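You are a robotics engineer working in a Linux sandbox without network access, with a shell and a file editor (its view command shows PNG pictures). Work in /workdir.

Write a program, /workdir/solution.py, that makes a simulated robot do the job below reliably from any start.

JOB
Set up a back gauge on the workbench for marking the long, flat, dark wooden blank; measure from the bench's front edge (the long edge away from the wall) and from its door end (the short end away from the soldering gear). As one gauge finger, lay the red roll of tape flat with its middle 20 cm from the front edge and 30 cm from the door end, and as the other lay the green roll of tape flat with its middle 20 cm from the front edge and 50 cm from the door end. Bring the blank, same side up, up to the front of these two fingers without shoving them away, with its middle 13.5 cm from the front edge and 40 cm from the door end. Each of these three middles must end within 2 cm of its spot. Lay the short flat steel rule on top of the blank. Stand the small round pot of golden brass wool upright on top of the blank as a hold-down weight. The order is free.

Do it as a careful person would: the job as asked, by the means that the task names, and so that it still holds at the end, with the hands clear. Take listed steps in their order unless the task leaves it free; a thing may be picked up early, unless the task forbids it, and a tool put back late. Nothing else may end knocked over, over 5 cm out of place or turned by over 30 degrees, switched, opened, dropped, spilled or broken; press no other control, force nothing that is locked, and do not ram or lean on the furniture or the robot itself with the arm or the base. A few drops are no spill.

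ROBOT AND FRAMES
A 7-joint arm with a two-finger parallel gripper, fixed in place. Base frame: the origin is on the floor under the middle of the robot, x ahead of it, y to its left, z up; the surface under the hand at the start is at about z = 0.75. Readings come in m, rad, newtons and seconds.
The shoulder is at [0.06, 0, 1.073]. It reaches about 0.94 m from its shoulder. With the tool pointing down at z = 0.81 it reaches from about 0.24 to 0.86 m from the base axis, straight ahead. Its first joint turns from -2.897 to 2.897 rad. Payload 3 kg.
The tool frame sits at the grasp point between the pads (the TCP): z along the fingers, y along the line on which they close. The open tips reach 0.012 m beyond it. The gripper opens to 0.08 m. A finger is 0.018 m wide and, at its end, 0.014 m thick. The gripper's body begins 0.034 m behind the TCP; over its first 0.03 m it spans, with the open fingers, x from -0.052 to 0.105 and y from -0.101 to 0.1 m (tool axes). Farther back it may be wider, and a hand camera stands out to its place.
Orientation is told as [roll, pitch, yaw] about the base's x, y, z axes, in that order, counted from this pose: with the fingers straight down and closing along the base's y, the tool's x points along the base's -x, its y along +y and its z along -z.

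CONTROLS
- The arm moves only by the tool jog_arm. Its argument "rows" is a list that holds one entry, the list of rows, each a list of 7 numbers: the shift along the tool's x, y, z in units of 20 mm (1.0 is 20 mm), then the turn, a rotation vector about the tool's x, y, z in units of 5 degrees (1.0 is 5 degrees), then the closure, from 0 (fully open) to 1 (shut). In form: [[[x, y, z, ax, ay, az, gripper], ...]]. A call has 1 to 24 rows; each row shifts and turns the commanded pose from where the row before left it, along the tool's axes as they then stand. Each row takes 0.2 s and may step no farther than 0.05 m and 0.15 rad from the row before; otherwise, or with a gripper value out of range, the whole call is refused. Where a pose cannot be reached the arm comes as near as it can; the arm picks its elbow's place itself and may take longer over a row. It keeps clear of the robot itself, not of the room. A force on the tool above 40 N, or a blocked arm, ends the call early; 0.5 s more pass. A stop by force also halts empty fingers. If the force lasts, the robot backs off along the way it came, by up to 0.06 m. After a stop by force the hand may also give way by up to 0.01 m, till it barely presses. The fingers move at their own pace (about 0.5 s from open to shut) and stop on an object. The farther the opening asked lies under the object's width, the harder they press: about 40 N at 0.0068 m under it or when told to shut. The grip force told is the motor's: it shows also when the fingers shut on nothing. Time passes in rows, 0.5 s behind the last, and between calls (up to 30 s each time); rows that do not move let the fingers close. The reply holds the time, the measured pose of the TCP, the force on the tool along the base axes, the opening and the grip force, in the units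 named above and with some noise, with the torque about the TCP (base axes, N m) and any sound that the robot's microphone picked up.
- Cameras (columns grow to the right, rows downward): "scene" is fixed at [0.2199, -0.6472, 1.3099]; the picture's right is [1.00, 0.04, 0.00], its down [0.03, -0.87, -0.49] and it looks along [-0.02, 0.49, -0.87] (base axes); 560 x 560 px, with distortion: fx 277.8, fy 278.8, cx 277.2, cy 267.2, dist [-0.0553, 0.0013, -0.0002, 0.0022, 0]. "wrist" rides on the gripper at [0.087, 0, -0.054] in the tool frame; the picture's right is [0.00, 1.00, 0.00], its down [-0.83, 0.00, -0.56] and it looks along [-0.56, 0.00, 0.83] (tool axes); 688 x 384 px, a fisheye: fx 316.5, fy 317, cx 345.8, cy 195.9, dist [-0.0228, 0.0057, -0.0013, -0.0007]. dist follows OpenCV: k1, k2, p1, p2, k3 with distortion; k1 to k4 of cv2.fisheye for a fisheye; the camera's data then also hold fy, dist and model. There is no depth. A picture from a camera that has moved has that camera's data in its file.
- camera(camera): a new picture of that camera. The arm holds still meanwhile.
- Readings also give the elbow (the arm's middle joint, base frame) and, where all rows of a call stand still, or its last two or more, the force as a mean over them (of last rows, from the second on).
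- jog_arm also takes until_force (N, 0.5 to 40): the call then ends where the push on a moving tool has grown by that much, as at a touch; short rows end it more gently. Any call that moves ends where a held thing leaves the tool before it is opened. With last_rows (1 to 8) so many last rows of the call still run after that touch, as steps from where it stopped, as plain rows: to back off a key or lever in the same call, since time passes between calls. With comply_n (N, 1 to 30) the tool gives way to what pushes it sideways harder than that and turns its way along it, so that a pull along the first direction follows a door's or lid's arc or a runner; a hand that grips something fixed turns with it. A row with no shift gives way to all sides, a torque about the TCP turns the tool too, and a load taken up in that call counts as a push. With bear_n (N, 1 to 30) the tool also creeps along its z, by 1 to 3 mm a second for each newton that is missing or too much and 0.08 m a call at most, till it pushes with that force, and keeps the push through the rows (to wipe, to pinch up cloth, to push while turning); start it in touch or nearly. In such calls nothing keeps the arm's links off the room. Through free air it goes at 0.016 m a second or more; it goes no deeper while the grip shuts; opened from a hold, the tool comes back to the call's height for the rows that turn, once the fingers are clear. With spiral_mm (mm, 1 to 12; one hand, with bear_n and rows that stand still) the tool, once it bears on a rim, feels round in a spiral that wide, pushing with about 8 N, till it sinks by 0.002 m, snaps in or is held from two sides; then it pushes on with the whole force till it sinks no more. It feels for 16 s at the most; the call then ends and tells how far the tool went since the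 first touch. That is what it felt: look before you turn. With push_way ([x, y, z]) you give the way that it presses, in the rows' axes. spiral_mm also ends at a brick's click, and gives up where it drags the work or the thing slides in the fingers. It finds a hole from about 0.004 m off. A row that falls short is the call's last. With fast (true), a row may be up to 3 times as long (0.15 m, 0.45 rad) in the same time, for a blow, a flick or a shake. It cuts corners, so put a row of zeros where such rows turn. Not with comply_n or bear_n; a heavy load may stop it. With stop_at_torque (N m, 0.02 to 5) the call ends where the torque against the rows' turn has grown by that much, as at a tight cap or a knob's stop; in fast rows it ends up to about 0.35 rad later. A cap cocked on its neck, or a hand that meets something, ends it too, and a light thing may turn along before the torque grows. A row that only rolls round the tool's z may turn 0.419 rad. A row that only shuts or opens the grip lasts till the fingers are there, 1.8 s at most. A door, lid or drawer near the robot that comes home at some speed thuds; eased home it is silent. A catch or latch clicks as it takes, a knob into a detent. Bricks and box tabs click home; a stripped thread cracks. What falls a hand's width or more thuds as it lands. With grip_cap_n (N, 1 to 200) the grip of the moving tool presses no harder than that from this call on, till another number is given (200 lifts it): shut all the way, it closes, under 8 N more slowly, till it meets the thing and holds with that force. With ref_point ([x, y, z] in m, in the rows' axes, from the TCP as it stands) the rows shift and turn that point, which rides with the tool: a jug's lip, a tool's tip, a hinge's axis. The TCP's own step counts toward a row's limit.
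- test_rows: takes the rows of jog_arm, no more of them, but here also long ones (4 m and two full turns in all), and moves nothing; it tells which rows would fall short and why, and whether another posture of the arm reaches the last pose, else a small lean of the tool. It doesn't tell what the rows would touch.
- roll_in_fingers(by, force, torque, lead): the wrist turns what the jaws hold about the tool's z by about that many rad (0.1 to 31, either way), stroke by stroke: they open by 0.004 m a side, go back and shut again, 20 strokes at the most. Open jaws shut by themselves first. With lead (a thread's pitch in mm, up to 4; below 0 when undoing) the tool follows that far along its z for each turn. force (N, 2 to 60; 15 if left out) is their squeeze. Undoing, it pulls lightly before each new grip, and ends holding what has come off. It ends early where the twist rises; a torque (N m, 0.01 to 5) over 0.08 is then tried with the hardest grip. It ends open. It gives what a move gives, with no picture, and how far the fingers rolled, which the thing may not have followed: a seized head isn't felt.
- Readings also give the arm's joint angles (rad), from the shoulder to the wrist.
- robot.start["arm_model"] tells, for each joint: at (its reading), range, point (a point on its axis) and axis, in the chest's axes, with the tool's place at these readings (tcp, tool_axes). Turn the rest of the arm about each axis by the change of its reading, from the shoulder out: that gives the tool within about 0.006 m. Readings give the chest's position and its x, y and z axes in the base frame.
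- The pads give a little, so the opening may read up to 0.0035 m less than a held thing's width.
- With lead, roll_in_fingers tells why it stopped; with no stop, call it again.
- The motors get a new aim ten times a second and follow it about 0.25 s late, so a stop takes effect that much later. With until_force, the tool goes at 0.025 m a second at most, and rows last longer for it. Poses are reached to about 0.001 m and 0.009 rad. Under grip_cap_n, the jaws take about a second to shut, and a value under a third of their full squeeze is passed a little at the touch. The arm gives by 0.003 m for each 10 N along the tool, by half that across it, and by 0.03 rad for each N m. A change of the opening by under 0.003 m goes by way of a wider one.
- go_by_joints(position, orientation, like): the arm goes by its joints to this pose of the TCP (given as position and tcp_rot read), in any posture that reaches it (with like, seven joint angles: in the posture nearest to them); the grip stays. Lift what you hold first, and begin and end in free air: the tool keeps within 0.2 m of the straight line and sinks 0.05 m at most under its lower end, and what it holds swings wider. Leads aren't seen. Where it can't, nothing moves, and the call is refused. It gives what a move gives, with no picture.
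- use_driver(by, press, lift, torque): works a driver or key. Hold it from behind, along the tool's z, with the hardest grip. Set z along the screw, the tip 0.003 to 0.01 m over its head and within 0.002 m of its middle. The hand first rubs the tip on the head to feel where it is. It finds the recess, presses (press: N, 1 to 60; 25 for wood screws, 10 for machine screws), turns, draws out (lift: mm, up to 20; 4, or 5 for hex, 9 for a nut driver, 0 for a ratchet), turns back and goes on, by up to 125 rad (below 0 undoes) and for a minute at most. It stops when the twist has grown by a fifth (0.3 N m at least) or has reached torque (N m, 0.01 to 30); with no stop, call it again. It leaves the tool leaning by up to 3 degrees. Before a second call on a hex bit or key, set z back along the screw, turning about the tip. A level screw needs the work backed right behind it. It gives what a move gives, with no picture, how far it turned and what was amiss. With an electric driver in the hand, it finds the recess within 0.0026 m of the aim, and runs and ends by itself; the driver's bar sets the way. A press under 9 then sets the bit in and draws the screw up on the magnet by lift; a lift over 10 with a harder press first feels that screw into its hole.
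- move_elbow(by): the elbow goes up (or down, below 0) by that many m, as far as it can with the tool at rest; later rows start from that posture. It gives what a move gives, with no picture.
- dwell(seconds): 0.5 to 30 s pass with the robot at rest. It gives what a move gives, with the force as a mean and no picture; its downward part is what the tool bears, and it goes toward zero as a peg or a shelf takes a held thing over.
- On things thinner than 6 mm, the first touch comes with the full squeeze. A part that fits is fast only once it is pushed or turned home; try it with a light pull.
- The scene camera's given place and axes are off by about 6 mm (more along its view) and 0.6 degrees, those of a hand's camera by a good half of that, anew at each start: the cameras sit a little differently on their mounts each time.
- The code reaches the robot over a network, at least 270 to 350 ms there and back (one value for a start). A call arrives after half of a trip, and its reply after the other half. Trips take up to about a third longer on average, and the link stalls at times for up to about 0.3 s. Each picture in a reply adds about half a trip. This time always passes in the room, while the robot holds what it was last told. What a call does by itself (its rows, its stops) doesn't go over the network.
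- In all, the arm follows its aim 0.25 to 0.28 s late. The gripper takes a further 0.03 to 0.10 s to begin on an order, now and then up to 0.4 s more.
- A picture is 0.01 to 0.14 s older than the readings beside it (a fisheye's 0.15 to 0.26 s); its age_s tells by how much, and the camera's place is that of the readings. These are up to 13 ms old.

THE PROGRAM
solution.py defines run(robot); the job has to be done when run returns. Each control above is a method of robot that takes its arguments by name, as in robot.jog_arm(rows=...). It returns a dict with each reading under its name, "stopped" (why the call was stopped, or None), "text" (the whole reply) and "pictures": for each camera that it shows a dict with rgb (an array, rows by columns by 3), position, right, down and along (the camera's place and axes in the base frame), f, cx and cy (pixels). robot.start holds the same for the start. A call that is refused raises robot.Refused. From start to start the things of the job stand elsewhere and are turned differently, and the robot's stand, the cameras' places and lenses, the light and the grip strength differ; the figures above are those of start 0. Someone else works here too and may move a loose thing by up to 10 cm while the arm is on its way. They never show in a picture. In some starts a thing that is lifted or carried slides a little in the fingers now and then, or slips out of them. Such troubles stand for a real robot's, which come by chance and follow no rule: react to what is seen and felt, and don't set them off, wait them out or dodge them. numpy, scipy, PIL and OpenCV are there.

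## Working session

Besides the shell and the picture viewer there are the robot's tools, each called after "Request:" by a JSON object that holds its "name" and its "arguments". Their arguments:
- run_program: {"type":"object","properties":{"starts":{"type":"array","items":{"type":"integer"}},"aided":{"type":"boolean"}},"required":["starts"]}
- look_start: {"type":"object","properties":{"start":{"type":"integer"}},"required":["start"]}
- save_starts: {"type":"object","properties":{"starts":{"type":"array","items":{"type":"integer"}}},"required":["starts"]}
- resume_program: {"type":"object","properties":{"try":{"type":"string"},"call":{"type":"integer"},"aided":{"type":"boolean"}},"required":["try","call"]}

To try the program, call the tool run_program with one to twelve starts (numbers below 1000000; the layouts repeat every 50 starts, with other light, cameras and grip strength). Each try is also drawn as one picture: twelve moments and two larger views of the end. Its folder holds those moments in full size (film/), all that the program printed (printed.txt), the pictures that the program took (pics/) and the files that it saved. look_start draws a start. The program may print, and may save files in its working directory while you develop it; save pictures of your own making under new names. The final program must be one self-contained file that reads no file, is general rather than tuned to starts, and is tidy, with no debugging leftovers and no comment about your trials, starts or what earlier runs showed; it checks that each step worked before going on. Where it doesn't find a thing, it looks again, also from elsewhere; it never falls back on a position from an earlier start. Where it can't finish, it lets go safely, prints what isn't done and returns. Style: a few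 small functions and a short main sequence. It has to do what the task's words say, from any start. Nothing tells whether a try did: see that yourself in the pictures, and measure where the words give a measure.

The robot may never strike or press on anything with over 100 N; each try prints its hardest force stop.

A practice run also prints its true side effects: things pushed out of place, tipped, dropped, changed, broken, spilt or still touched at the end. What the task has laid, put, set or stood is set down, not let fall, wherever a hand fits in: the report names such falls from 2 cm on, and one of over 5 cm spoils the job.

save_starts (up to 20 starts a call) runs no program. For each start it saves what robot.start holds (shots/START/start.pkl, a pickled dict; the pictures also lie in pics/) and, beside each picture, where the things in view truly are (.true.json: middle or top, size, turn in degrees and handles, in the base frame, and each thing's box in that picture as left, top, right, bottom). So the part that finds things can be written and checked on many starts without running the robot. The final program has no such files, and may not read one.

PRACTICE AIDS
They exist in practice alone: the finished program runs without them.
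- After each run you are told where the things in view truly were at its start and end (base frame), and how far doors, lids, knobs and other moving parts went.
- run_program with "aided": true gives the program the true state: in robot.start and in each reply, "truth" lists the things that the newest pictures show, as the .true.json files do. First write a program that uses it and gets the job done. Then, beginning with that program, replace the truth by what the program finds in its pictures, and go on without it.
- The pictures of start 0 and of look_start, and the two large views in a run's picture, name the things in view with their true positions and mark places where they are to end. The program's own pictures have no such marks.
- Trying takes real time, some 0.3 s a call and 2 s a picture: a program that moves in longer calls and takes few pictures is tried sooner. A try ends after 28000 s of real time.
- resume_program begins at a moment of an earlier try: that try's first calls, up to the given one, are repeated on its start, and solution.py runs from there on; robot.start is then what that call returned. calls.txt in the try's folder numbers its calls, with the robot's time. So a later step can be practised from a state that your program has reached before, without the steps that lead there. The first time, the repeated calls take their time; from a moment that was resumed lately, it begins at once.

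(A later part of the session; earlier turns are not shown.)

```bash
cd /workdir && cat dev/a_arm.py dev/a_scene.py
```

```text
# ---------------------------------------------------------------- the arm

def bearing(xy):
    return np.arctan2(xy[1] - SHOULDER[1], xy[0] - SHOULDER[0])


def wrist_turn(heading, xy):
    """The turn of the wrist for this heading, counted from pointing away from the shoulder."""
    return wrap(heading - bearing(xy) - WRIST.mean()) + WRIST.mean()


def unwound(heading, xy):
    """A heading as the wrist gets there: the straight way between two of these stays in its range."""
    return bearing(xy) + wrist_turn(heading, xy)


def posture(start, point, turn):
    """The joint angles that reach a pose with the elbow upright."""
    model = start["arm_model"]
    joints = [*zip(model["at"], model["point"], np.array(model["axis"]))]

    def miss(angles):
        tcp, axes = np.array(model["tcp"]), Rotation.from_matrix(np.transpose(model["tool_axes"]))
        for angle, (reading, pivot, axis) in zip(angles[::-1], joints[::-1]):
            joint = Rotation.from_rotvec(axis * (angle - reading))
            tcp, axes = joint.apply(tcp - pivot) + pivot, joint * axes
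        return [*(tcp + start["chest position"] - point), *(axes * (turn * TOOL_DOWN).inv()).as_rotvec(), angles[2]]

    wrist = wrist_turn(turn.as_euler("ZYX")[0], point)
    return least_squares(miss, [bearing(point), 0.3, 0, 2, 0, 0.9, -wrist]).x


class Arm:
    """Moves the hand by place, height over the bench, heading (the way that its camera looks)
    and lean (the finger tips ahead of the wrist)."""

    def __init__(self, robot):
        self.robot, self.state, self.closure = robot, robot.start, 0.0
        self.aim, self.turn = self.measured()

    def measured(self):
        return np.array(self.state["position"], float), Rotation.from_euler("xyz", self.state["tcp_rot"])

    @property
    def xy(self):
        return self.aim[:2]

    @property
    def height(self):
        return self.aim[2] - BENCH_Z

    @property
    def heading(self):
        return unwound(self.turn.as_euler("ZYX")[0], self.xy)

    def travel(self, xy, height, heading):
        """Takes the empty, open hand to a pose, or as near as is easy, by a way well above the bench."""
        self.let_go()
        xy = SHOULDER + np.clip(apart(xy, SHOULDER), NEAR, FAR) * unit(bearing(xy))
        heading = bearing(xy) + np.clip(wrist_turn(heading, xy), *WRIST)
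        aim, turn = np.array([*xy, BENCH_Z + max(height, TRAVEL)]), Rotation.from_euler("z", heading)
        try:
            self.state = self.robot.go_by_joints(position=aim.tolist(), orientation=turn.as_euler("xyz").tolist(),
                                                 like=posture(self.robot.start, aim, turn).tolist())
            self.aim, self.turn = aim, turn
            self.settle()
        except self.robot.Refused:
            self.move(xy, max(height, TRAVEL), heading, 0.0)
        if height < TRAVEL:
            self.move(height=height)

    def move(self, xy=None, height=None, heading=None, lean=None, step=0.03, **options):
        """Goes in a straight line; what is left out stays. Tells whether it got to the end."""
        _, pitch, roll = self.turn.as_euler("ZYX")
        xy = self.xy if xy is None else xy
        start = np.array([*self.aim, self.heading, pitch, roll])
        end = np.array([*xy, self.aim[2] if height is None else BENCH_Z + height,
                        unwound(self.heading if heading is None else heading, xy),
                        pitch if lean is None else -lean, 0.0])
        count = max(apart(start[:3], end[:3]) / step, apart(start[3:], end[3:]) / min(0.13, 8 * step), 1)
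        return self.follow(np.linspace(start, end, int(np.ceil(count)) + 1)[1:], **options)

    def follow(self, poses, **options):
        """Goes through poses (x, y, z, yaw, pitch, roll), a row each. Tells whether it got to the end."""
        for first in range(0, len(poses), 24):
            rows = []
            for pose in poses[first:first + 24]:
                turn, to_tool = Rotation.from_euler("ZYX", pose[3:]), (self.turn * TOOL_DOWN).inv()
                rows.append([*to_tool.apply(pose[:3] - self.aim) / 0.02,
                             *(to_tool * turn * TOOL_DOWN).as_rotvec() / np.radians(5), self.closure])
                self.aim, self.turn = pose[:3], turn
            self.state = self.robot.jog_arm(rows=[np.array(rows).tolist()], **options)
            if not self.settle():
                return False
        return True

    def settle(self):
        """Rows count from the commanded pose, which a call that falls short sets back to where the tool is."""
        short = self.state["stopped"] or any(name.startswith("out of reach") for name in self.state)
        (point, turn), share = self.measured(), 1.0 if short else 0.25
        self.aim = self.aim + share * (point - self.aim)
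        self.turn = Rotation.from_rotvec(share * (turn * self.turn.inv()).as_rotvec()) * self.turn
        return not short

    def feel_down(self, height, force=3.0, step=0.002):
        """Sinks slowly toward this height, and tells whether it met something."""
        return not self.move(height=height, step=step, until_force=force)

    def jaws(self, gap, force=200):
        self.closure = 1 - gap / OPEN
        for _ in range(3):
            self.state = self.robot.jog_arm(rows=[[[0] * 6 + [self.closure]]], grip_cap_n=force)
            if self.settle():
                return

    def holds(self, thing):
        return abs(self.state["finger_gap"] - thing.hold + 0.001) < 0.004 and self.state["finger_force"] > 3

    def let_go(self):
        """Sets down whatever is between the fingers, and rises with them open."""
        if self.state["finger_force"] > 3 and 0.005 < self.state["finger_gap"] < 0.075:
            self.feel_down(TIP - 0.002, 4)
            self.move(height=self.height + 0.001)
            self.jaws(min(self.state["finger_gap"] + 0.02, OPEN))
        if self.height < TRAVEL - 0.005:
            self.move(height=TRAVEL, step=0.02)
        if self.closure > 0:
            self.jaws(OPEN)


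# ---------------------------------------------------------------- finding the bench and the things

class Scene:
    """Where the bench and the things were last seen, and the looks that it takes to know."""

    def __init__(self, robot, arm):
        self.robot, self.arm, self.mount = robot, arm, np.zeros(6)
        self.views = [View(robot.start["pictures"]["wrist"], self.mount)]
        self.bench, self.known, self.misses = None, {}, []

    def look(self, xy, height, heading):
        self.arm.travel(xy, height, heading)
        self.views.append(View(self.robot.camera(camera="wrist")["pictures"]["wrist"], self.mount))
        return self.views[-1]

    def survey(self):
        """Finds the bench, trues the camera on the rolls of tape, and measures the bench again."""
        self.bench = self.find_bench()
        self.true_camera()
        self.look(self.bench.at(0.15, 0.12), HIGH, self.bench.angle + np.pi)
        front = self.fit_front(self.bench.moved(0.45))
        self.bench = self.fit_corner(front, -0.45, self.views, 0.02, 0.002)[1]
        for thing in (BLANK, POT, *TAPES[::-1]):
            self.locate(thing)

    def find_bench(self):
        """Finds the edge that faces the robot, and follows it to the left as far as its corner."""
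        home = bearing(self.arm.xy)
        for side in (np.pi, np.pi / 2, -np.pi / 2):
            for way in home + np.array([-0.5, 0.0, 0.5]):
                self.look(SHOULDER + 0.44 * unit(way), HIGH, way + side)
            lines = [Pose(0.35 * unit(way), way - np.pi / 2) for way in np.radians(np.arange(0, 360, 2))]
            front = best_edge(self.views, lines, 0.7, 0.25, 0.008, 0.15)[1]
            for along in (0.35, 0.1, -0.15, -0.4, -0.6):
                view = self.look(front.at(along, 0.12), HIGH, front.angle + np.pi)
                front = self.fit_front(front)
                contrast, corner = self.fit_corner(front, front.local(view.middle)[0] - 0.1, [view], 0.2, 0.004)
                if contrast > 0.42:
                    return corner
        raise Trouble("the bench's front edge and door end were not found")

    def fit_front(self, line):
        """From in front of the edge the bench's face hides the floor, so only views from above it count."""
        views = [view for view in self.views if line.local(view.xy)[1] > 0.02]
        for span, step in ((0.1, 0.004), (0.01, 0.002)):
            lines = [line.moved(0, 0, turn) for turn in np.linspace(-span, span, 21)]
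            line = best_edge(views, lines, 0.45, 12 * step, step)[1]
        return line

    def fit_corner(self, front, along, views, reach, step):
        """The door end within reach of a place along the front edge: its contrast, and the bench's frame."""
        contrast, end = match_edge(views, front.moved(along, 0.12, -np.pi / 2), 0.08, reach, step)
        return contrast, front.moved(front.local(end.xy)[0])

    def true_camera(self):
        """Looks at the tapes from all sides, and corrects the mount till the looks agree."""
        for _ in range(3):
            for tape in TAPES:
                self.locate(tape)
            for tape, side, height in ((RED, -90, TRAVEL), (GREEN, 0, HIGH), (RED, 90, HIGH), (GREEN, 180, TRAVEL)):
                xy = self.known[tape].xy
                self.look(xy, height, bearing(xy) + np.radians(side))
            fits = [(view, tape, *self.search(view, tape)) for view in self.views for tape in TAPES]
            sightings = [(view, tape, pose) for view, tape, sure, pose in fits
                         if sure > 1 and apart(pose.xy, self.known[tape].xy) < 0.02]
            if all(sum(seen is tape for _, seen, _ in sightings) >= 3 for tape in TAPES):
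                self.mount[:], scatter = fit_mount(sightings)
                if scatter < 3:
                    return
        raise Trouble("the looks at the tapes do not agree")

    @property
    def gear(self):
        return GEAR, self.bench.moved(*GEAR.spot)

    def others(self, thing):
        return [(other, place) for other, place in self.known.items() if other is not thing]

    def obstacles(self, thing):
        return [*self.others(thing), self.gear]

    def search(self, view, thing):
        """The best match for a thing in a view, on the bench or on another thing: how sure
        it is (1 and more counts as seen), and its pose."""
        last = self.known.get(thing)
        near, reach = (last, 0.13) if last else (Pose(view.middle, self.bench.angle), 0.3)
        supports = [(other, place) for other, place in self.others(thing)
                    if thing is not BLANK and other is not RULE and place.level == 0]

        def on_bench(xy):
            along, across = self.bench.local(xy)
            free = [distance(other, place, xy) > thing.width / 2 - 0.009 for other, place in supports]
            return np.all([along > 0, across > 0.01, across < 0.46, distance(*self.gear, xy) > -0.02, *free], axis=0)

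        fits = [match(view, thing, near._replace(level=0.0), reach, self.bench, on_bench)]
        for other, place in supports:
            if distance(other, place, near.xy) < reach:
                fits.append(match(view, thing, place._replace(level=other.height), other.length / 2, self.bench,
                                  lambda xy: distance(other, place, xy) < 0))
        score, pose = max(fits, key=lambda fit: fit[0] + 0.12 * (fit[1].level == near.level))
        return score / thing.sure, pose

    def best_heading(self, thing):
        """The way to look at a thing; after each look that missed it there, as in a glare, another."""
        last = self.known[thing]
        missed = sum(other is thing and apart(xy, last.xy) < 0.03 for other, xy in self.misses)
        if thing is BLANK:  # from the side, to have both ends in sight
            return self.bench.angle + wrap(last.angle - self.bench.angle, np.pi) + np.pi * (missed + 0.5)
        by_gear = distance(*self.gear, last.xy) < 0.13 and self.bench.local(last.xy)[1] > 0.22
        return self.bench.angle + np.pi * (missed / 2 if by_gear else 1 - missed / 2)  # the gear might hide it

    def close_look(self, thing, height, trusted=True):
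        """Measures a thing from above where it should be, and notes round things that have moved.
        Tells whether all still lay as known; a thing that is not there is forgotten."""
        before, last, heading = dict(self.known), self.known[thing], self.best_heading(thing)
        view = self.look(last.xy + thing.width / 2 * unit(heading), last.level + height, heading)
        for other in (*TAPES, POT):
            if other in before and other is not thing:
                sure, pose = self.search(view, other)
                if sure > 1 and apart(pose.xy, before[other].xy) > 0.025:
                    self.known[other] = pose
        sure, self.known[thing] = self.search(view, thing)
        moved = {other for other, place in before.items() if apart(self.known[other].xy, place.xy) > 0.015
                 or abs(wrap(self.known[other].angle - place.angle)) > 0.3 and other in BARS}
        if sure < (FAINT if trusted and thing not in moved else 1):
            self.misses.append((thing, last.xy))
            del self.known[thing]
        return thing in self.known and not moved

    def locate(self, thing):
        """Measures a thing from close by; where it has gone, looks for it from all over the bench."""
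        lookouts = [(self.bench.at(along, across), HIGH, self.bench.angle + turn)
                    for turn, across in ((np.pi, 0.2), (np.pi / 2, 0.25), (np.pi / 2, 0.05), (0.0, 0.2))
                    for along in (0.6, 0.85, 0.35, 1.05)]
        for lookout in [None, *lookouts]:
            if lookout:
                self.known.pop(thing, None)
                sure, lead = self.search(self.look(*lookout), thing)
                if sure > FAINT:
                    self.known[thing] = lead
            for _ in range(3):
                if thing in self.known and self.close_look(thing, TRAVEL + 0.05 * (thing is BLANK), not lookout):
                    return
        raise Trouble(f"the {thing.name} was not found")
```

```bash
cd /workdir && cat dev/a_job.py dev/z_log.py
```

```text
# ---------------------------------------------------------------- planning

def goal_of(scene, thing):
    """Where a thing is to end."""
    if thing in LOADS:
        return scene.known[BLANK].moved(*thing.spot)._replace(level=BLANK.height)
    spot = scene.bench.moved(*thing.spot)
    if thing is not BLANK:
        return spot
    # The blank keeps its direction, and is slewed so that head and bar both come close up to a finger.
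    slew = 0.035 if np.cos(scene.known[BLANK].angle - spot.angle) > 0 else np.pi - 0.035
    gap = min(room(BLANK, spot.moved(0, 0, slew), tape, scene.known[tape]) for tape in TAPES)
    return spot.moved(0, np.clip(gap - 0.005, -0.004, 0.004), slew)


def miss(scene, thing):
    """How far a thing is from its goal, with a turn counted as a shift; a load may lie farther along."""
    pose, goal = scene.known[thing], goal_of(scene, thing)
    along, across = goal.local(pose.xy)
    slew = abs(wrap(pose.angle - goal.angle, np.pi)) * (thing in BARS) * thing.length / 4
    return np.hypot(along / (3 if thing in LOADS else 1), across) + slew + abs(pose.level - goal.level)


def hand_room(thing, grip, other, place):
    """The gap between another thing and the open hand, down at a grip on this one."""
    rise = place.level + other.height - grip.level - thing.grip
    parts = [grip.moved(0, side * (thing.opening / 2 + 0.008)).grid(0.008, 0.008, 0.008) for side in (-1, 1)]
    if rise > PALM - 0.005:  # it stands as high as the gripper's body and the camera
        parts += [grip.grid(0.04, 0.1, 0.02), grip.moved(-0.07).grid(0.04, 0.02, 0.02)]
    return min(distance(other, place, points).min() for points in parts) if rise > 0.002 - TIP else np.inf


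def grip_cost(scene, thing, grip):
    """How awkward a grip is, in radians of turning that it would be worth to avoid it."""
    crowded = sum(max(0.012 - hand_room(thing, grip, other, place), 0) * (100 if other is GEAR else 500)
                  for other, place in scene.obstacles(thing))
    wrist, beyond = wrist_turn(grip.angle, grip.xy), max(apart(grip.xy, SHOULDER) - FAR, 0)
    return crowded + 200 * beyond * (1 - np.cos(wrist)) + 100 * (not WRIST[0] < wrist < WRIST[1])


def plan_grips(scene, thing, goal):
    """The hand's place and heading for picking a thing up, and for setting it down at a goal."""
    def choices(pose):
        if thing is BLANK:  # best at its centre of mass
            return [(pose.moved(shift - 0.015, 0, turn), 30 * abs(shift))
                    for shift in np.linspace(-0.04, 0.04, 9) for turn in (0, np.pi)]
        return [(pose.moved(0, 0, turn), 0) for turn in np.radians(range(0, 360, 180 if thing is RULE else 15))]

    picks, places = ([(grip, cost + grip_cost(scene, thing, grip)) for grip, cost in choices(pose)]
                     for pose in (scene.known[thing], goal))
    pairs = zip(picks, places) if thing is BLANK else ((pick, place) for pick in picks for place in places)

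    def total(pair):
        (pick, pick_cost), (place, place_cost) = pair
        turn = abs(unwound(pick.angle, pick.xy) - unwound(place.angle, place.xy))
        return pick_cost + place_cost + 0.3 * turn + 0.1 * abs(wrist_turn(pick.angle, pick.xy) - WRIST.mean())

    return [grip for grip, _ in min(pairs, key=total)]


def in_the_way(scene, thing, goal):
    """What lies on a thing, on its goal or where the hand has to go; None if nothing does."""
    pose, (pick, place) = scene.known[thing], plan_grips(scene, thing, goal)
    for other, at in scene.others(thing):
        top = at.level + other.height
        covers = top > pose.level + thing.height and room(thing, pose, other, at) < -0.005
        occupies = top > goal.level and room(thing, goal, other, at) < 0.001
        crowds = min(hand_room(thing, grip, other, at) for grip in (pick, place)) < 0
        if covers or occupies or crowds and (thing is not RULE or other is POT):
            return other
    return None


def clear_places(scene):
    """A grid of places on the clear front part of the bench that the arm reaches with ease."""
    places = scene.bench.moved(0.55, 0.2).grid(0.4, 0.14, 0.02).reshape(-1, 2)
    return places[abs(apart(places, SHOULDER) - (NEAR + FAR) / 2) < (FAR - NEAR) / 2]


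def parking(scene, thing):
    """The nearest place where a thing is in the way of nothing, with room for the hand."""
    pose, places = scene.known[thing], clear_places(scene)
    taken = scene.others(thing) + [(other, goal_of(scene, other)) for other in (*TAPES, BLANK) if other is not thing]
    free = np.min([distance(*scene.gear, places) - 0.08]
                  + [room(thing, Pose(places, pose.angle), other, place) for other, place in taken], axis=0)
    return Pose(places[np.argmin(apart(places, pose.xy) + 20 * np.maximum(0.05 - free, 0))], pose.angle)


def via_point(scene, thing, start, end):
    """The corner of the shortest two-legged way that passes over nothing; the thing turns on the first leg."""
    vias = np.vstack([clear_places(scene), (start.xy + end.xy) / 2])
    cost = 0
    for begin, finish, angles in ((start.xy, vias, (start.angle, end.angle)), (vias, end.xy, (end.angle,) * 2)):
        load = 1.0
        for share in np.linspace(0, 1, 12):
            pose = Pose(begin + share * (finish - begin), np.interp(share, (0, 1), angles))
            load += sum(15 * (place.level + other.height) * (room(thing, pose, other, place) < 0.02)
                        for other, place in scene.obstacles(thing) if place.level + other.height > end.level)
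        cost += load * apart(begin, finish)
    return vias[np.argmin(cost)]


def safe_level(scene, thing, pose, lean):
    """How high a carried thing's underside has to be at a pose, for itself and for the hand."""
    under_hand = PALM + thing.grip - 0.105 * lean
    return LIFT + max(max(top * (room(thing, pose, other, place) < 0.02),
                          (top - under_hand) * (distance(other, place, pose.xy) < 0.12))
                      for other, place in scene.obstacles(thing) for top in [place.level + other.height])


def next_move(scene, done, thing, waiting=()):
    """What to move now, and where to, so that this thing can get to its goal."""
    if thing not in scene.known:
        scene.locate(thing)
    ready = thing not in done and thing not in waiting and (thing not in LOADS or BLANK in done)
    goal = goal_of(scene, thing) if ready else parking(scene, thing)
    other = in_the_way(scene, thing, goal)
    if other is None or thing in waiting:
        return thing, goal
    return next_move(scene, done, other, (*waiting, thing))


# ---------------------------------------------------------------- handling

def lean_for(thing, xy):
    """A lean lets the hand reach farther, and lifts its front over what stands beside a load."""
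    return np.clip((apart(xy, SHOULDER) - FAR) / 0.2, 0.12 * (thing in LOADS), 0.27)


def touch_rule(arm, grip, gap, press):
    """Sets the finger tips down at the rule's level, and tells whether they got there."""
    arm.jaws(gap)
    if not (arm.move(grip.xy, heading=grip.angle, lean=lean_for(RULE, grip.xy))
            and arm.move(height=grip.level + 0.045)
            and arm.feel_down(grip.level + TIP - 0.005) and arm.height < grip.level + TIP + 0.005):
        return False
    arm.move(height=arm.height - press)
    return True


def pick_up(arm, thing, grip):
    """Closes the fingers on a thing, and tells whether they hold it."""
    if thing is RULE:
        if touch_rule(arm, grip, RULE.opening, 0.001):
            arm.jaws(0.014, 7)
            arm.jaws(0.013, 25)
    else:
        if thing.opening < OPEN:
            arm.jaws(thing.opening)
        if (arm.move(grip.xy, heading=grip.angle, lean=lean_for(thing, grip.xy))
                and arm.move(height=grip.level + 0.055) and not arm.feel_down(grip.level + thing.grip, 4, 0.004)):
            arm.jaws(0)
    return arm.holds(thing)


def drag_rule(scene, goal):
    """Draws the rule to a free place with the finger tips on top of it."""
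    grips = [scene.known[RULE].moved(0, 0, side) for side in (-np.pi / 2, np.pi / 2)]
    if touch_rule(scene.arm, min(grips, key=lambda grip: grip_cost(scene, RULE, grip)), 0.02, 0.002):
        scene.arm.move(via_point(scene, RULE, scene.known[RULE], goal), step=0.004)
        scene.arm.move(goal.xy, step=0.004)
        scene.known[RULE] = goal


def draw_out(scene, thing):
    """Slides a gripped thing clear of the gear, which may overhang it; returns its new pose."""
    arm, pose = scene.arm, scene.known[thing]
    places = pose.grid(0.08, 0.08, 0.005).reshape(-1, 2)
    crowded = room(thing, Pose(places, pose.angle), *scene.gear) < 0.028
    shift = places[np.argmin(apart(places, pose.xy) + crowded)] - pose.xy
    if shift.any():
        arm.move(arm.xy + shift, arm.height + 0.001, step=0.008)
    return pose._replace(xy=pose.xy + shift)


def carry(scene, thing, pick, place, goal):
    """Takes a gripped thing low over the bench to just above its goal; tells whether it is still held."""
    arm = scene.arm
    offset = scene.known[thing].local(pick.xy)[0]
    start, lean = draw_out(scene, thing), -arm.turn.as_euler("ZYX")[1]
    turn = unwound(place.angle, place.xy) - arm.heading
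    # The blank comes up to the fingers from the front.
    end = Pose(goal.xy - 0.025 * (thing is BLANK) * unit(scene.bench.angle + np.pi / 2), start.angle + turn, goal.level)
    corners = [(*start.xy, start.angle), (*via_point(scene, thing, start, end), end.angle), (*end.xy, end.angle)]
    poses = [start]
    for one, other in zip(np.array(corners), np.array(corners[1:])):
        count = int(max(apart(one[:2], other[:2]) / 0.018, abs(one[2] - other[2]) / 0.11)) + 1
        poses += [Pose(station[:2], station[2]) for station in np.linspace(one, other, count + 1)[1:]]
    levels = [safe_level(scene, thing, pose, lean) for pose in poses]
    levels = [max(levels[max(index - 1, 0):index + 2]) for index in range(len(poses))]
    path = [[*pose.at(offset), BENCH_Z + level + thing.grip, arm.heading + pose.angle - start.angle, -lean, 0]
            for pose, level in zip(poses, levels)]
    return (arm.holds(thing) and arm.move(height=levels[0] + thing.grip, step=0.01) and arm.holds(thing)
            and arm.follow(np.array(path[1:])) and arm.holds(thing)
            and arm.move(place.xy, step=0.005, until_force=15) and arm.holds(thing))


def shift(scene, thing, goal):
    """One try at moving a thing to a goal; the scene then holds the best guess of where it is."""
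    arm, (pick, place) = scene.arm, plan_grips(scene, thing, goal)
    if thing is RULE and min(hand_room(RULE, pick, *other) for other in scene.obstacles(RULE)) < -0.001:
        drag_rule(scene, parking(scene, RULE))
    elif pick_up(arm, thing, pick):
        arrived = carry(scene, thing, pick, place, goal)
        scene.known[thing] = goal if arrived else scene.known[thing]._replace(xy=arm.xy)
    arm.let_go()


# ---------------------------------------------------------------- the job

def review(scene, done, thing, lenient):
    """Looks at a thing and notes whether it is where it is to end."""
    scene.locate(thing)
    placed = miss(scene, thing) < (0.013 if lenient or thing in done else 0.007)
    if placed and (thing not in LOADS or BLANK in done):
        done.add(thing)
    else:
        done.discard(thing)


def set_up(scene, done):
    """Moves one thing after the other till a look at each finds them all in place."""
    tries = Counter()
    while pending := [thing for thing in THINGS if thing not in done]:
        thing, goal = next_move(scene, done, pending[0])
        tries[thing] += 1
        if tries[thing] > MAX_TRIES:
            raise Trouble(f"the {thing.name} could not be put in place")
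        if scene.close_look(thing, LOW):
            shift(scene, thing, goal)
        for moved in (BLANK, thing) if thing in LOADS else (thing,):
            review(scene, done, moved, tries[moved] > 3)
        if len(done) == len(THINGS):
            for placed in THINGS:
                review(scene, done, placed, True)


def run(robot):
    arm, done = Arm(robot), set()
    scene = Scene(robot, arm)
    try:
        scene.survey()
        set_up(scene, done)
    except (Trouble, robot.Refused) as trouble:
        print(f"Stopped: {trouble}. Not done:", ", ".join(thing.name for thing in THINGS if thing not in done))
    arm.let_go()
    arm.move(height=HIGH)


# ---- development logging (never in the final file)
import json as _json, time as _time, pickle as _pickle
_NAMES={RED:'insulating tape',GREEN:'insulating tape',BLANK:'dark timber offcut',POT:'brass wool tip cleaner',RULE:'steel rule'}
_L=dict(T=[],B=None,log=[],n=0,f=None)
def _log(*a):
    open('log.txt','a').write(' '.join(map(str,a))+'\n')
def _uv(sc,xy): return '(%.3f %.3f)'%sc.bench.local(np.array(xy))
_run=run
def run(robot):
    T=robot.start.get('truth')
    if T:
        b=[t for t in T if t['name']=='workbench front'][0];p=Pose(np.array(b['top'][:2]),np.radians(b['yaw']));_L['B']=p.moved(-0.52,-0.13)
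    cam=robot.camera
    def camera(**k):
        r=cam(**k);_L['T']=r.get('truth') or [];_L['n']+=1;_L['log'].append(_L['T']);_json.dump(_L['log'],open('truth.json','w'));return r
    robot.camera=camera;t0=_time.process_time()
    _run(robot);sc=_L['sc']
    print('end t=%.0f pics=%d cpu=%.0f'%(sc.arm.state['time'],_L['n'],_time.process_time()-t0),_L.get('notes',''))
def _note(s): _L['notes']=_L.get('notes','')+' '+s
_init=Scene.__init__
def _i(self,*a): _init(self,*a);_L['sc']=self
Scene.__init__=_i
_survey=Scene.survey
def _s(self):
    _survey(self);B=_L['B']
    _pickle.dump(dict(mount=self.mount,bench=tuple(self.bench)),open('state.pkl','wb'))
    if B: 
        e=[np.round(1000*np.array(B.moved(*t.spot).local(self.bench.at(*t.spot))),1).tolist() for t in TAPES];_log('bench error',e);_note('bench%s'%e[0])
Scene.survey=_s
_fm=fit_mount
def fit_mount(s):
    m,e=_fm(s);_log('mount',len(s),np.round(m*1000,1),'scatter %.2f'%e);return m,e
_fc=Scene.fit_corner
def _c(self,*a):
    c,p=_fc(self,*a);B=_L['B'];_log('corner %.2f'%c,B and '(%.3f %.3f) %.1f'%(*B.local(p.xy),np.degrees(wrap(p.angle-B.angle))));return c,p
Scene.fit_corner=_c
_match=match;_S=[]
def match(*a):
    r=_match(*a);_S.append('%.2f'%r[0]);return r
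_search=Scene.search
def _se(self,view,thing):
    _S.clear();r=_search(self,view,thing);o='';p=r[1] if r[0]>FAINT else None
    if not p and thing not in BARS: return r
    c=[t for t in _L['T'] if t['name']==_NAMES[thing]]
    if p and c and view is self.views[-1]:
        t=min(c,key=lambda t:apart(np.array(t['centre'][:2]),p.xy));e=np.array(Pose(np.array(t['centre'][:2]),self.bench.angle).local(p.xy))*1000
        o='err %.1f %.1f'%tuple(e)+(' %.1fdeg'%np.degrees(wrap(p.angle-np.radians(t['yaw']),np.pi if thing is RULE else 2*np.pi)) if thing in BARS else '')+' lev %.3f tilt %s'%(t['foot_top_z'][0]-BENCH_Z,t['tilt'])
    _log('  see',self.views.index(view),thing.name,'/'.join(_S),p and _uv(self,p.xy)+' %.0f %.3f'%(np.degrees(wrap(p.angle-self.bench.angle)),p.level),o);return r
Scene.search=_se
_cl=Scene.close_look
def _k(self,thing,h,*a):
    r=_cl(self,thing,h,*a);_log(' close',len(self.views)-1,thing.name,round(h,3),r,'t=%.0f'%self.arm.state['time'])
    if not r and h==LOW: _note('moved:'+thing.name[:3])
    return r
Scene.close_look=_k
_pu=pick_up
def pick_up(arm,thing,grip):
    r=_pu(arm,thing,grip);sc=_L['sc'];_log('PICK',thing.name,r,_uv(sc,arm.xy),'hd %.0f h %.4f gap %.4f'%(np.degrees(wrap(grip.angle-sc.bench.angle)),arm.height,arm.state['finger_gap']),'t=%.0f'%arm.state['time'])
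    _note(thing.name[:3]+('' if r else ':NOPICK'));return r
_ca=carry
def carry(sc,thing,pick,place,goal):
    r=_ca(sc,thing,pick,place,goal);arm=sc.arm;_log('CARRY',thing.name,r,_uv(sc,arm.xy),'goal',_uv(sc,goal.xy),'hd %.0f h %.4f gap %.4f'%(np.degrees(wrap(place.angle-sc.bench.angle)),arm.height,arm.state['finger_gap']),arm.state['stopped'],'t=%.0f'%arm.state['time'])
    if not r: _note('LOST' if not arm.holds(thing) else 'STOPPED')
    return r
_vp=via_point
def via_point(sc,*a):
    r=_vp(sc,*a);_log(' via',_uv(sc,r));return r
_dr=drag_rule
def drag_rule(sc,g):
    _dr(sc,g);_log('DRAG',_uv(sc,g.xy),_uv(sc,sc.arm.xy));_note('drag')
_rv=review
def review(sc,done,thing,l):
    _rv(sc,done,thing,l);_log('REVIEW',thing.name,'%.4f'%miss(sc,thing),thing in done)
_st=Arm.settle
def _t(self):
    r=_st(self)
    if not r:
        k=[k for k in self.state if k.startswith('out of')];_log('   short',str(self.state['stopped'])[:70],k,'h %.4f'%self.height)
        if k: _note('REACH')
    return r
Arm.settle=_t
_be=best_edge
def best_edge(views,lines,*a):
    r=_be(views,lines,*a);B=_L['B']
    if len(lines)>100:
        alt=_be(views,[l for l in lines if abs(wrap(l.angle-r[1].angle))>0.35],*a)[0]
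        _log('front %.2f alt %.2f'%(r[0],alt),B and '%.3f %.1f'%(B.local(r[1].xy)[1],np.degrees(wrap(r[1].angle-B.angle))));_note('front%.2f/%.2f'%(r[0],alt))
    return r
```

```bash
cd /workdir && ls runs | tail -15; cat runs/026_start36/log.txt | grep -v "^  see" | tail -70; ls runs/026_start36 runs/026_start36/film
```

```text
025_start70
025_start73
025_start75
026_start30
026_start31
026_start32
026_start33
026_start34
026_start35
026_start36
026_start37
026_start38
026_start39
027_start33
029_start33
 close 37 rule 0.075 True t=239
   short stopped in row 18: the force on the tool changed by as much as was ask [] h 0.0158
PICK rule False (0.554 0.379) hd 6 h 0.0154 gap 0.0128 t=253
 close 38 blank 0.17 True t=259
REVIEW blank 0.0042 True
 close 39 rule 0.12 True t=263
REVIEW rule 0.2666 False
 close 40 rule 0.075 True t=266
   short stopped in row 18: the force on the tool changed by as much as was ask [] h 0.0159
PICK rule False (0.555 0.379) hd 6 h 0.0154 gap 0.0137 t=281
 close 41 blank 0.17 True t=287
REVIEW blank 0.0032 True
 close 42 rule 0.12 True t=291
REVIEW rule 0.2645 False
 close 43 rule 0.075 True t=294
   short stopped in row 17: the force on the tool changed by as much as was ask [] h 0.0161
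PICK rule False (0.556 0.378) hd 6 h 0.0155 gap 0.0138 t=309
 close 44 blank 0.17 True t=315
REVIEW blank 0.0042 True
 close 45 rule 0.12 True t=318
REVIEW rule 0.2640 False
 close 46 rule 0.075 True t=322
   short stopped in row 17: the force on the tool changed by as much as was ask [] h 0.0158
PICK rule False (0.555 0.374) hd 9 h 0.0152 gap 0.0133 t=336
 close 47 blank 0.17 True t=342
REVIEW blank 0.0034 True
 close 48 rule 0.12 True t=346
REVIEW rule 0.2610 False
 close 49 rule 0.075 True t=349
   short stopped in row 18: the force on the tool changed by as much as was ask [] h 0.0159
PICK rule False (0.556 0.372) hd 11 h 0.0152 gap 0.0125 t=363
 close 50 blank 0.17 True t=369
REVIEW blank 0.0044 True
 close 51 rule 0.12 True t=373
REVIEW rule 0.2561 False
 close 52 rule 0.075 True t=376
   short stopped in row 17: the force on the tool changed by as much as was ask [] h 0.0159
PICK rule False (0.558 0.363) hd 16 h 0.0154 gap 0.0133 t=391
 close 53 blank 0.17 True t=397
REVIEW blank 0.0031 True
 close 54 rule 0.12 True t=401
REVIEW rule 0.2539 False
 close 55 rule 0.075 True t=405
   short stopped in row 17: the force on the tool changed by as much as was ask [] h 0.0162
PICK rule False (0.557 0.362) hd 16 h 0.0155 gap 0.0132 t=419
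 close 56 blank 0.17 True t=425
REVIEW blank 0.0039 True
 close 57 rule 0.12 True t=428
REVIEW rule 0.2556 False
 close 58 rule 0.075 True t=432
   short stopped in row 18: the force on the tool changed by as much as was ask [] h 0.0158
PICK rule False (0.558 0.362) hd 16 h 0.0152 gap 0.0138 t=446
 close 59 blank 0.17 True t=452
REVIEW blank 0.0031 True
 close 60 rule 0.12 True t=456
REVIEW rule 0.2539 False
 close 61 rule 0.075 True t=459
   short stopped in row 18: the force on the tool changed by as much as was ask [] h 0.0162
PICK rule False (0.558 0.362) hd 16 h 0.0156 gap 0.0139 t=473
 close 62 blank 0.17 True t=479
REVIEW blank 0.0039 True
 close 63 rule 0.12 True t=483
REVIEW rule 0.2529 False
 close 64 rule 0.075 True t=487
   short stopped in row 18: the force on the tool changed by as much as was ask [] h 0.0162
PICK rule False (0.559 0.359) hd 18 h 0.0157 gap 0.0134 t=501
 close 65 blank 0.17 True t=507
REVIEW blank 0.0030 True
 close 66 rule 0.12 True t=511
REVIEW rule 0.2465 False
runs/026_start36:
calls.txt
film
film.png
log.txt
pics
printed.txt
solution.py
state.pkl
truth.json

runs/026_start36/film:
00_0s.png
01_23s.png
02_50s.png
03_83s.png
04_107s.png
05_139s.png
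06_175s.png
07_219s.png
08_279s.png
09_349s.png
10_437s.png
11_514s.png
```

```bash
cd /workdir && cat runs/026_start39/log.txt | grep -v "^  see" | tail -70; cat runs/026_start39/calls.txt | cut -c1-170 | sed -n 60,140p
```

```text
PICK green tape True (0.385 0.329) hd 165 h 0.0159 gap 0.0595 t=136
 via (0.443 0.264)
CARRY green tape True (0.500 0.200) goal (0.500 0.200) hd 165 h 0.0281 gap 0.0595 None t=141
   short stopped in row 9: the force on the tool changed by as much as was aske [] h 0.0162
 close 29 green tape 0.12 True t=150
REVIEW green tape 0.0012 True
 close 30 blank 0.075 True t=155
PICK blank True (0.894 0.181) hd 180 h 0.0151 gap 0.0398 t=166
 via (0.710 0.140)
   short stopped in row 5: the force on the tool changed by as much as was aske [] h 0.0288
CARRY blank False (0.385 0.138) goal (0.400 0.139) hd -178 h 0.0288 gap 0.0399 stopped in row 5: the force on the tool changed by as much as was asked; the commanded pose now lies on the row's line, as far along as the tool got t=178
   short stopped in row 2: the force on the tool changed by as much as was aske [] h 0.0288
 close 31 blank 0.17 False t=187
 close 32 blank 0.17 True t=190
REVIEW blank 0.0211 False
 close 33 blank 0.075 True t=193
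PICK blank True (0.403 0.136) hd -178 h 0.0153 gap 0.0400 t=205
 via (0.410 0.120)
CARRY blank False (0.385 0.114) goal (0.400 0.139) hd -178 h 0.0274 gap 0.0409 None t=208
 close 34 blank 0.17 False t=214
 close 35 blank 0.17 True t=216
REVIEW blank 0.0269 False
 close 36 blank 0.075 True t=220
PICK blank True (0.386 0.111) hd -179 h 0.0150 gap 0.0398 t=231
 via (0.400 0.112)
CARRY blank True (0.385 0.138) goal (0.400 0.139) hd -178 h 0.0269 gap 0.0398 None t=236
   short stopped in row 9: the force on the tool changed by as much as was aske [] h 0.0150
 close 37 blank 0.17 True t=247
REVIEW blank 0.0042 True
 close 38 pot 0.075 True t=252
PICK pot True (0.633 0.319) hd 0 h 0.0198 gap 0.0555 t=260
 via (0.478 0.228)
CARRY pot True (0.368 0.137) goal (0.368 0.137) hd 17 h 0.0567 gap 0.0555 None t=268
   short stopped in row 9: the force on the tool changed by as much as was aske [] h 0.0445
 close 39 blank 0.17 True t=279
REVIEW blank 0.0036 True
 close 40 pot 0.12 True t=283
REVIEW pot 0.0020 True
 close 42 rule 0.12 True t=296
 close 43 rule 0.075 True t=299
   short stopped in row 19: the force on the tool changed by as much as was ask [] h 0.0134
PICK rule True (0.576 0.353) hd -0 h 0.0129 gap 0.0170 t=313
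 via (0.519 0.246)
   short stopped in row 12: the held thing left the tool; the commanded pose is [] h 0.0495
CARRY rule False (0.494 0.193) goal (0.473 0.140) hd 2 h 0.0495 gap 0.0128 stopped in row 12: the held thing left the tool; the commanded pose is now the measured one t=319
 close 44 blank 0.17 True t=325
REVIEW blank 0.0041 True
 close 45 rule 0.12 False t=330
 close 46 rule 0.12 True t=337
REVIEW rule 0.1460 False
 close 47 rule 0.075 True t=341
   short stopped in row 19: the force on the tool changed by as much as was ask [] h 0.0133
PICK rule True (0.527 0.261) hd 1 h 0.0129 gap 0.0172 t=356
 via (0.500 0.200)
CARRY rule True (0.473 0.140) goal (0.473 0.140) hd 2 h 0.0496 gap 0.0170 None t=362
   short stopped in row 7: the force on the tool changed by as much as was aske [] h 0.0381
 close 48 blank 0.17 True t=373
REVIEW blank 0.0034 True
 close 49 rule 0.12 True t=378
REVIEW rule 0.0009 True
 close 50 red tape 0.12 True t=382
REVIEW red tape 0.0008 True
 close 51 green tape 0.12 True t=384
REVIEW green tape 0.0012 True
 close 52 blank 0.17 True t=388
REVIEW blank 0.0042 True
 close 53 pot 0.12 True t=392
REVIEW pot 0.0019 True
 close 54 rule 0.12 True t=395
REVIEW rule 0.0020 True
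60 115.2 s jog_arm
61 117.9 s jog_arm
62 119.0 s jog_arm
63 120.3 s jog_arm
64 122.3 s jog_arm
65 124.0 s go_by_joints
66 124.3 s camera
67 126.5 s go_by_joints
68 127.8 s jog_arm
69 128.1 s camera
70 129.9 s jog_arm
71 130.9 s jog_arm
72 133.8 s jog_arm
73 135.6 s jog_arm
74 136.8 s jog_arm
75 139.7 s jog_arm
76 140.8 s jog_arm
77 143.4 s jog_arm
78 144.5 s jog_arm
79 145.8 s jog_arm
80 147.9 s jog_arm
81 149.0 s jog_arm
82 150.3 s go_by_joints
83 150.7 s camera
84 153.3 s go_by_joints
85 154.6 s jog_arm
86 154.9 s camera
87 157.1 s jog_arm
88 160.5 s jog_arm
89 161.6 s jog_arm
90 164.6 s jog_arm
91 166.4 s jog_arm
92 167.8 s jog_arm
93 173.4 s jog_arm
94 175.5 s jog_arm
95 177.7 s jog_arm
96 178.9 s jog_arm
97 180.0 s jog_arm
98 181.3 s jog_arm
99 183.1 s jog_arm
100 184.4 s jog_arm
101 187.3 s go_by_joints
102 187.7 s camera
103 189.6 s go_by_joints
104 190.0 s camera
105 191.9 s go_by_joints
106 193.2 s jog_arm
107 193.6 s camera
108 195.8 s jog_arm
109 199.2 s jog_arm
110 200.3 s jog_arm
111 203.4 s jog_arm
112 204.7 s jog_arm
113 206.4 s jog_arm
114 207.9 s jog_arm
115 209.8 s jog_arm
116 211.0 s jog_arm
117 213.9 s go_by_joints
118 214.3 s camera
119 216.1 s go_by_joints
120 216.5 s camera
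121 218.3 s go_by_joints
122 219.6 s jog_arm
123 219.9 s camera
124 222.1 s jog_arm
125 225.6 s jog_arm
126 226.6 s jog_arm
127 229.5 s jog_arm
128 231.3 s jog_arm
129 232.6 s jog_arm
130 233.8 s jog_arm
131 235.9 s jog_arm
132 238.6 s jog_arm
133 239.6 s jog_arm
134 240.9 s jog_arm
135 243.0 s jog_arm
136 244.2 s jog_arm
137 247.2 s go_by_joints
138 247.5 s camera
139 250.8 s go_by_joints
140 252.1 s jog_arm
```

```bash
cd /workdir && ls runs/026_start36/pics | tail -45 | head -20; cat dev/mt.py; grep -n "see 3[3-8]" runs/026_start36/log.txt | head -30; ls runs/026_start39/pics | sed -n 55,85p
```

```text
205_wrist.png
207_wrist.json
207_wrist.png
210_wrist.json
210_wrist.png
222_wrist.json
222_wrist.png
224_wrist.json
224_wrist.png
228_wrist.json
228_wrist.png
240_wrist.json
240_wrist.png
242_wrist.json
242_wrist.png
245_wrist.json
245_wrist.png
257_wrist.json
257_wrist.png
259_wrist.json
import sys,cv2,numpy as np
out,cols=sys.argv[1],int(sys.argv[2]);sc=float(sys.argv[3])
ims=[cv2.imread(f) for f in sys.argv[4:]]
h=max(i.shape[0] for i in ims);w=max(i.shape[1] for i in ims)
ims=[cv2.copyMakeBorder(i,0,h-i.shape[0],0,w-i.shape[1],0) for i in ims]
for i,f in zip(ims,sys.argv[4:]): cv2.putText(i,f.split('/')[-1][:12],(5,20),0,0.6,(0,255,255),2)
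while len(ims)%cols: ims.append(ims[0]*0)
m=np.vstack([np.hstack(ims[k:k+cols]) for k in range(0,len(ims),cols)])
cv2.imwrite(out,cv2.resize(m,None,fx=sc,fy=sc,interpolation=cv2.INTER_AREA))
80:  see 33 red tape 0.84/0.14 (0.301 0.200) 0 0.000 
81:  see 33 green tape 0.79/0.14 (0.498 0.198) 0 0.000 
82:  see 33 pot 0.10/0.00/-0.00/0.97 (0.370 0.134) 2 0.025 
83:  see 33 blank 0.72 (0.401 0.136) 2 0.000 
86:  see 34 red tape 0.85/0.15 (0.301 0.200) 0 0.000 
87:  see 34 pot 0.10/-0.00/0.00/0.97 (0.372 0.135) 2 0.025 
90:  see 35 rule 0.80/0.24/0.50/0.54 (0.555 0.378) 4 0.000 
91:  see 36 green tape 0.76/0.00 (0.499 0.201) 0 0.000 
92:  see 36 rule 0.83 (0.555 0.379) 5 0.000 
94:  see 37 rule 0.88 (0.554 0.379) 6 0.000 
98:  see 38 red tape 0.84/0.14 (0.301 0.200) 0 0.000 
99:  see 38 green tape 0.79/0.15 (0.499 0.198) 0 0.000 
100:  see 38 pot 0.11/0.00/-0.00/0.97 (0.371 0.134) 2 0.025 
101:  see 38 blank 0.71 (0.402 0.136) 2 0.000 
067_wrist.json
067_wrist.png
084_wrist.json
084_wrist.png
087_wrist.json
087_wrist.png
104_wrist.json
104_wrist.png
107_wrist.json
107_wrist.png
127_wrist.json
127_wrist.png
129_wrist.json
129_wrist.png
132_wrist.json
132_wrist.png
145_wrist.json
145_wrist.png
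147_wrist.json
147_wrist.png
150_wrist.json
150_wrist.png
167_wrist.json
167_wrist.png
171_wrist.json
171_wrist.png
187_wrist.json
187_wrist.png
190_wrist.json
190_wrist.png
192_wrist.json
```

```bash
cd /workdir && ls runs/026_start36/pics/*wrist.png | sed -n 36,42p; P=$(ls runs/026_start36/pics/*wrist.png | sed -n '37,38p;41p;66p'); python3 dev/mt.py dev/m.png 2 1 $P; python3 dev/mt.py dev/m2.png 2 1 runs/026_start36/film/08_279s.png runs/026_start36/film/11_514s.png
```

```text
runs/026_start36/pics/151_wrist.png
runs/026_start36/pics/154_wrist.png
runs/026_start36/pics/157_wrist.png
runs/026_start36/pics/169_wrist.png
runs/026_start36/pics/172_wrist.png
runs/026_start36/pics/175_wrist.png
runs/026_start36/pics/187_wrist.png
```

View /workdir/dev/m.png

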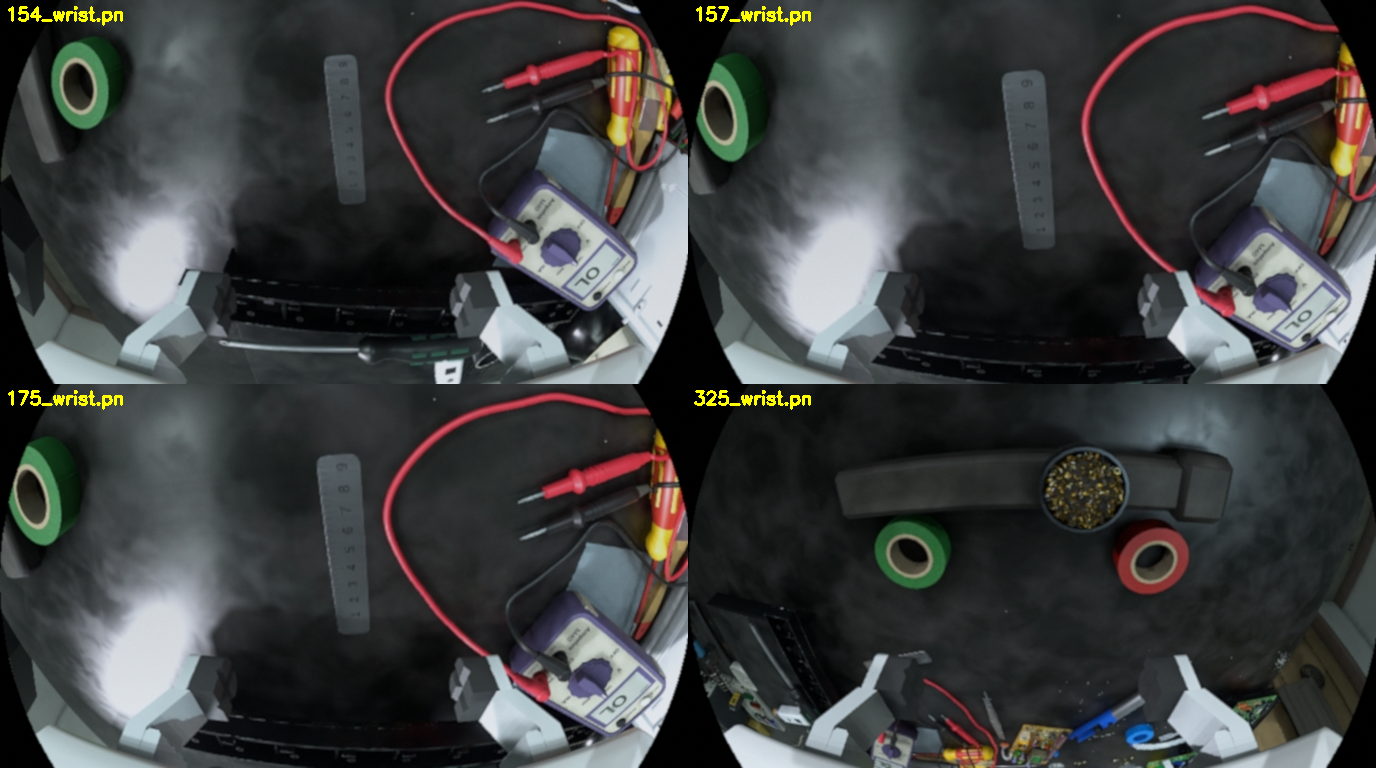

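View /workdir/dev/m2.png

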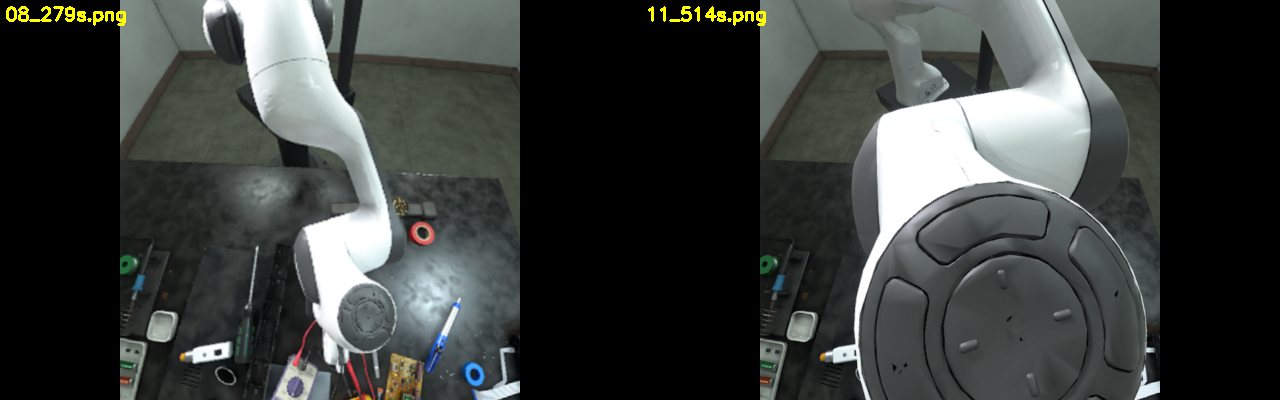

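```bash
cd /workdir && cat > solution.py <<'E'
def run(robot):
    s=robot.start
    print(s['finger_gap'],s['finger_force'],s['position'])
    for k in range(2):
        s=robot.jog_arm(rows=[[[0,0,-1,0,0,0,1]]*2])
        print(s['finger_gap'],s['finger_force'],s['position'],s['wrist_force'])
    s=robot.jog_arm(rows=[[[0,0,1,0,0,0,1]]*4],until_force=4)
    s=robot.jog_arm(rows=[[[0,0,0,0,0,0,0.2]]])
    s=robot.jog_arm(rows=[[[0,0,-1,0,0,0,0.2]]*4])
E
grep -v "^  see" runs/026_start34/log.txt | grep -n -B4 -A8 "PICK red tape False"
```

```text
11- close 22 pot 0.12 True t=85
12- close 23 green tape 0.12 True t=91
13- close 24 red tape 0.12 True t=93
14- close 25 red tape 0.075 True t=96
15:PICK red tape False (0.483 0.329) hd 165 h 0.0163 gap 0.0000 t=103
16- close 26 red tape 0.12 False t=108
17- close 27 red tape 0.12 True t=111
18-REVIEW red tape 0.1554 False
19- close 28 red tape 0.075 True t=115
20-PICK red tape True (0.451 0.234) hd 165 h 0.0160 gap 0.0596 t=123
21- via (0.376 0.217)
22-CARRY red tape True (0.300 0.200) goal (0.300 0.200) hd 165 h 0.0278 gap 0.0594 None t=128
23-   short stopped in row 3: the force on the tool changed by as much as was aske [] h 0.0266
```

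Request:
{"name": "resume_program", "arguments": {"try": "026_start39", "call": 114}}

```text
start 39: the program ran to its end; ended at 211 s after 5 calls; force stops 0; side effects: none; picture: runs/034_start39/film.png
truly, at the start (base frame, m): insulating tape middle [0.389, 0.629, 0.759], turned -45.0 degrees; workbench front top [0.276, 0.46, 0.75], turned -45.0 degrees; insulating tape middle [0.318, 0.7, 0.759], turned -45.0 degrees; dark timber offcut middle [0.586, 0.225, 0.765], turned -45.0 degrees; steel rule middle [0.467, 0.58, 0.751], turned -45.0 degrees; brass wool tip cleaner middle [0.488, 0.516, 0.764], turned -45.0 degrees; desoldering pump middle [0.316, 0.848, 0.759], turned 10.0 degrees; pump release button middle [0.335, 0.851, 0.771], slid to -0.0 (shut 0.0, open 0.002)
truly, at the end (base frame, m): insulating tape middle [0.167, 0.669, 0.759], turned -45.0 degrees; workbench front top [0.276, 0.46, 0.75], turned -45.0 degrees; insulating tape middle [0.309, 0.528, 0.759], turned -45.0 degrees; dark timber offcut middle [0.175, 0.532, 0.765], turned -48.0 degrees; steel rule middle [0.467, 0.58, 0.751], turned -45.0 degrees; brass wool tip cleaner middle [0.488, 0.516, 0.764], turned -45.0 degrees; desoldering pump middle [0.316, 0.848, 0.759], turned 10.0 degrees; pump release button middle [0.335, 0.851, 0.771], slid to -0.0 (shut 0.0, open 0.002); pump plunger middle [0.358, 0.855, 0.763], slid to 0.034 (shut 0.0, open 0.036); tweezers leg middle [0.463, 0.76, 0.755], turned to -0.0 degrees (shut 0.0, open 4.0); steel tweezers middle [0.456, 0.751, 0.751], turned -128.0 degrees; blown fuse middle [0.437, 0.819, 0.756], turned 31.0 degrees
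truly, parts that move: pump release button slides from 0 (shut) to 2 (open) mm: -0 at the start, -0 to -0 on the way, -0 at the end; tweezers leg turns from 0 (shut) to 4 (open) degrees: -0 at the start, -0 to -0 on the way, -0 at the end; pump plunger slides from 0 (shut) to 36 (open) mm: 34 at the start, 34 to 34 on the way, 34 at the end; meter dial turns from 0 (shut) to 180 (open) degrees: 90 at the start, 90 to 90 on the way, 90 at the end; narrow ribbon cable turns from -12 (shut) to 80 (open) degrees: 2 at the start, 2 to 2 on the way, 2 at the end; select button slides from 0 (shut) to 2 (open) mm: -0 at the start, -0 to -0 on the way, -0 at the end
0.04 29.1 [0.1669, 0.5477, 0.7767]
0.04 29.0 [0.1664, 0.5475, 0.8162] [0.1, -0.7, -3.9]
0.0304 0.1 [0.1665, 0.5471, 0.8566] [0.5, -0.5, 0.6]
```

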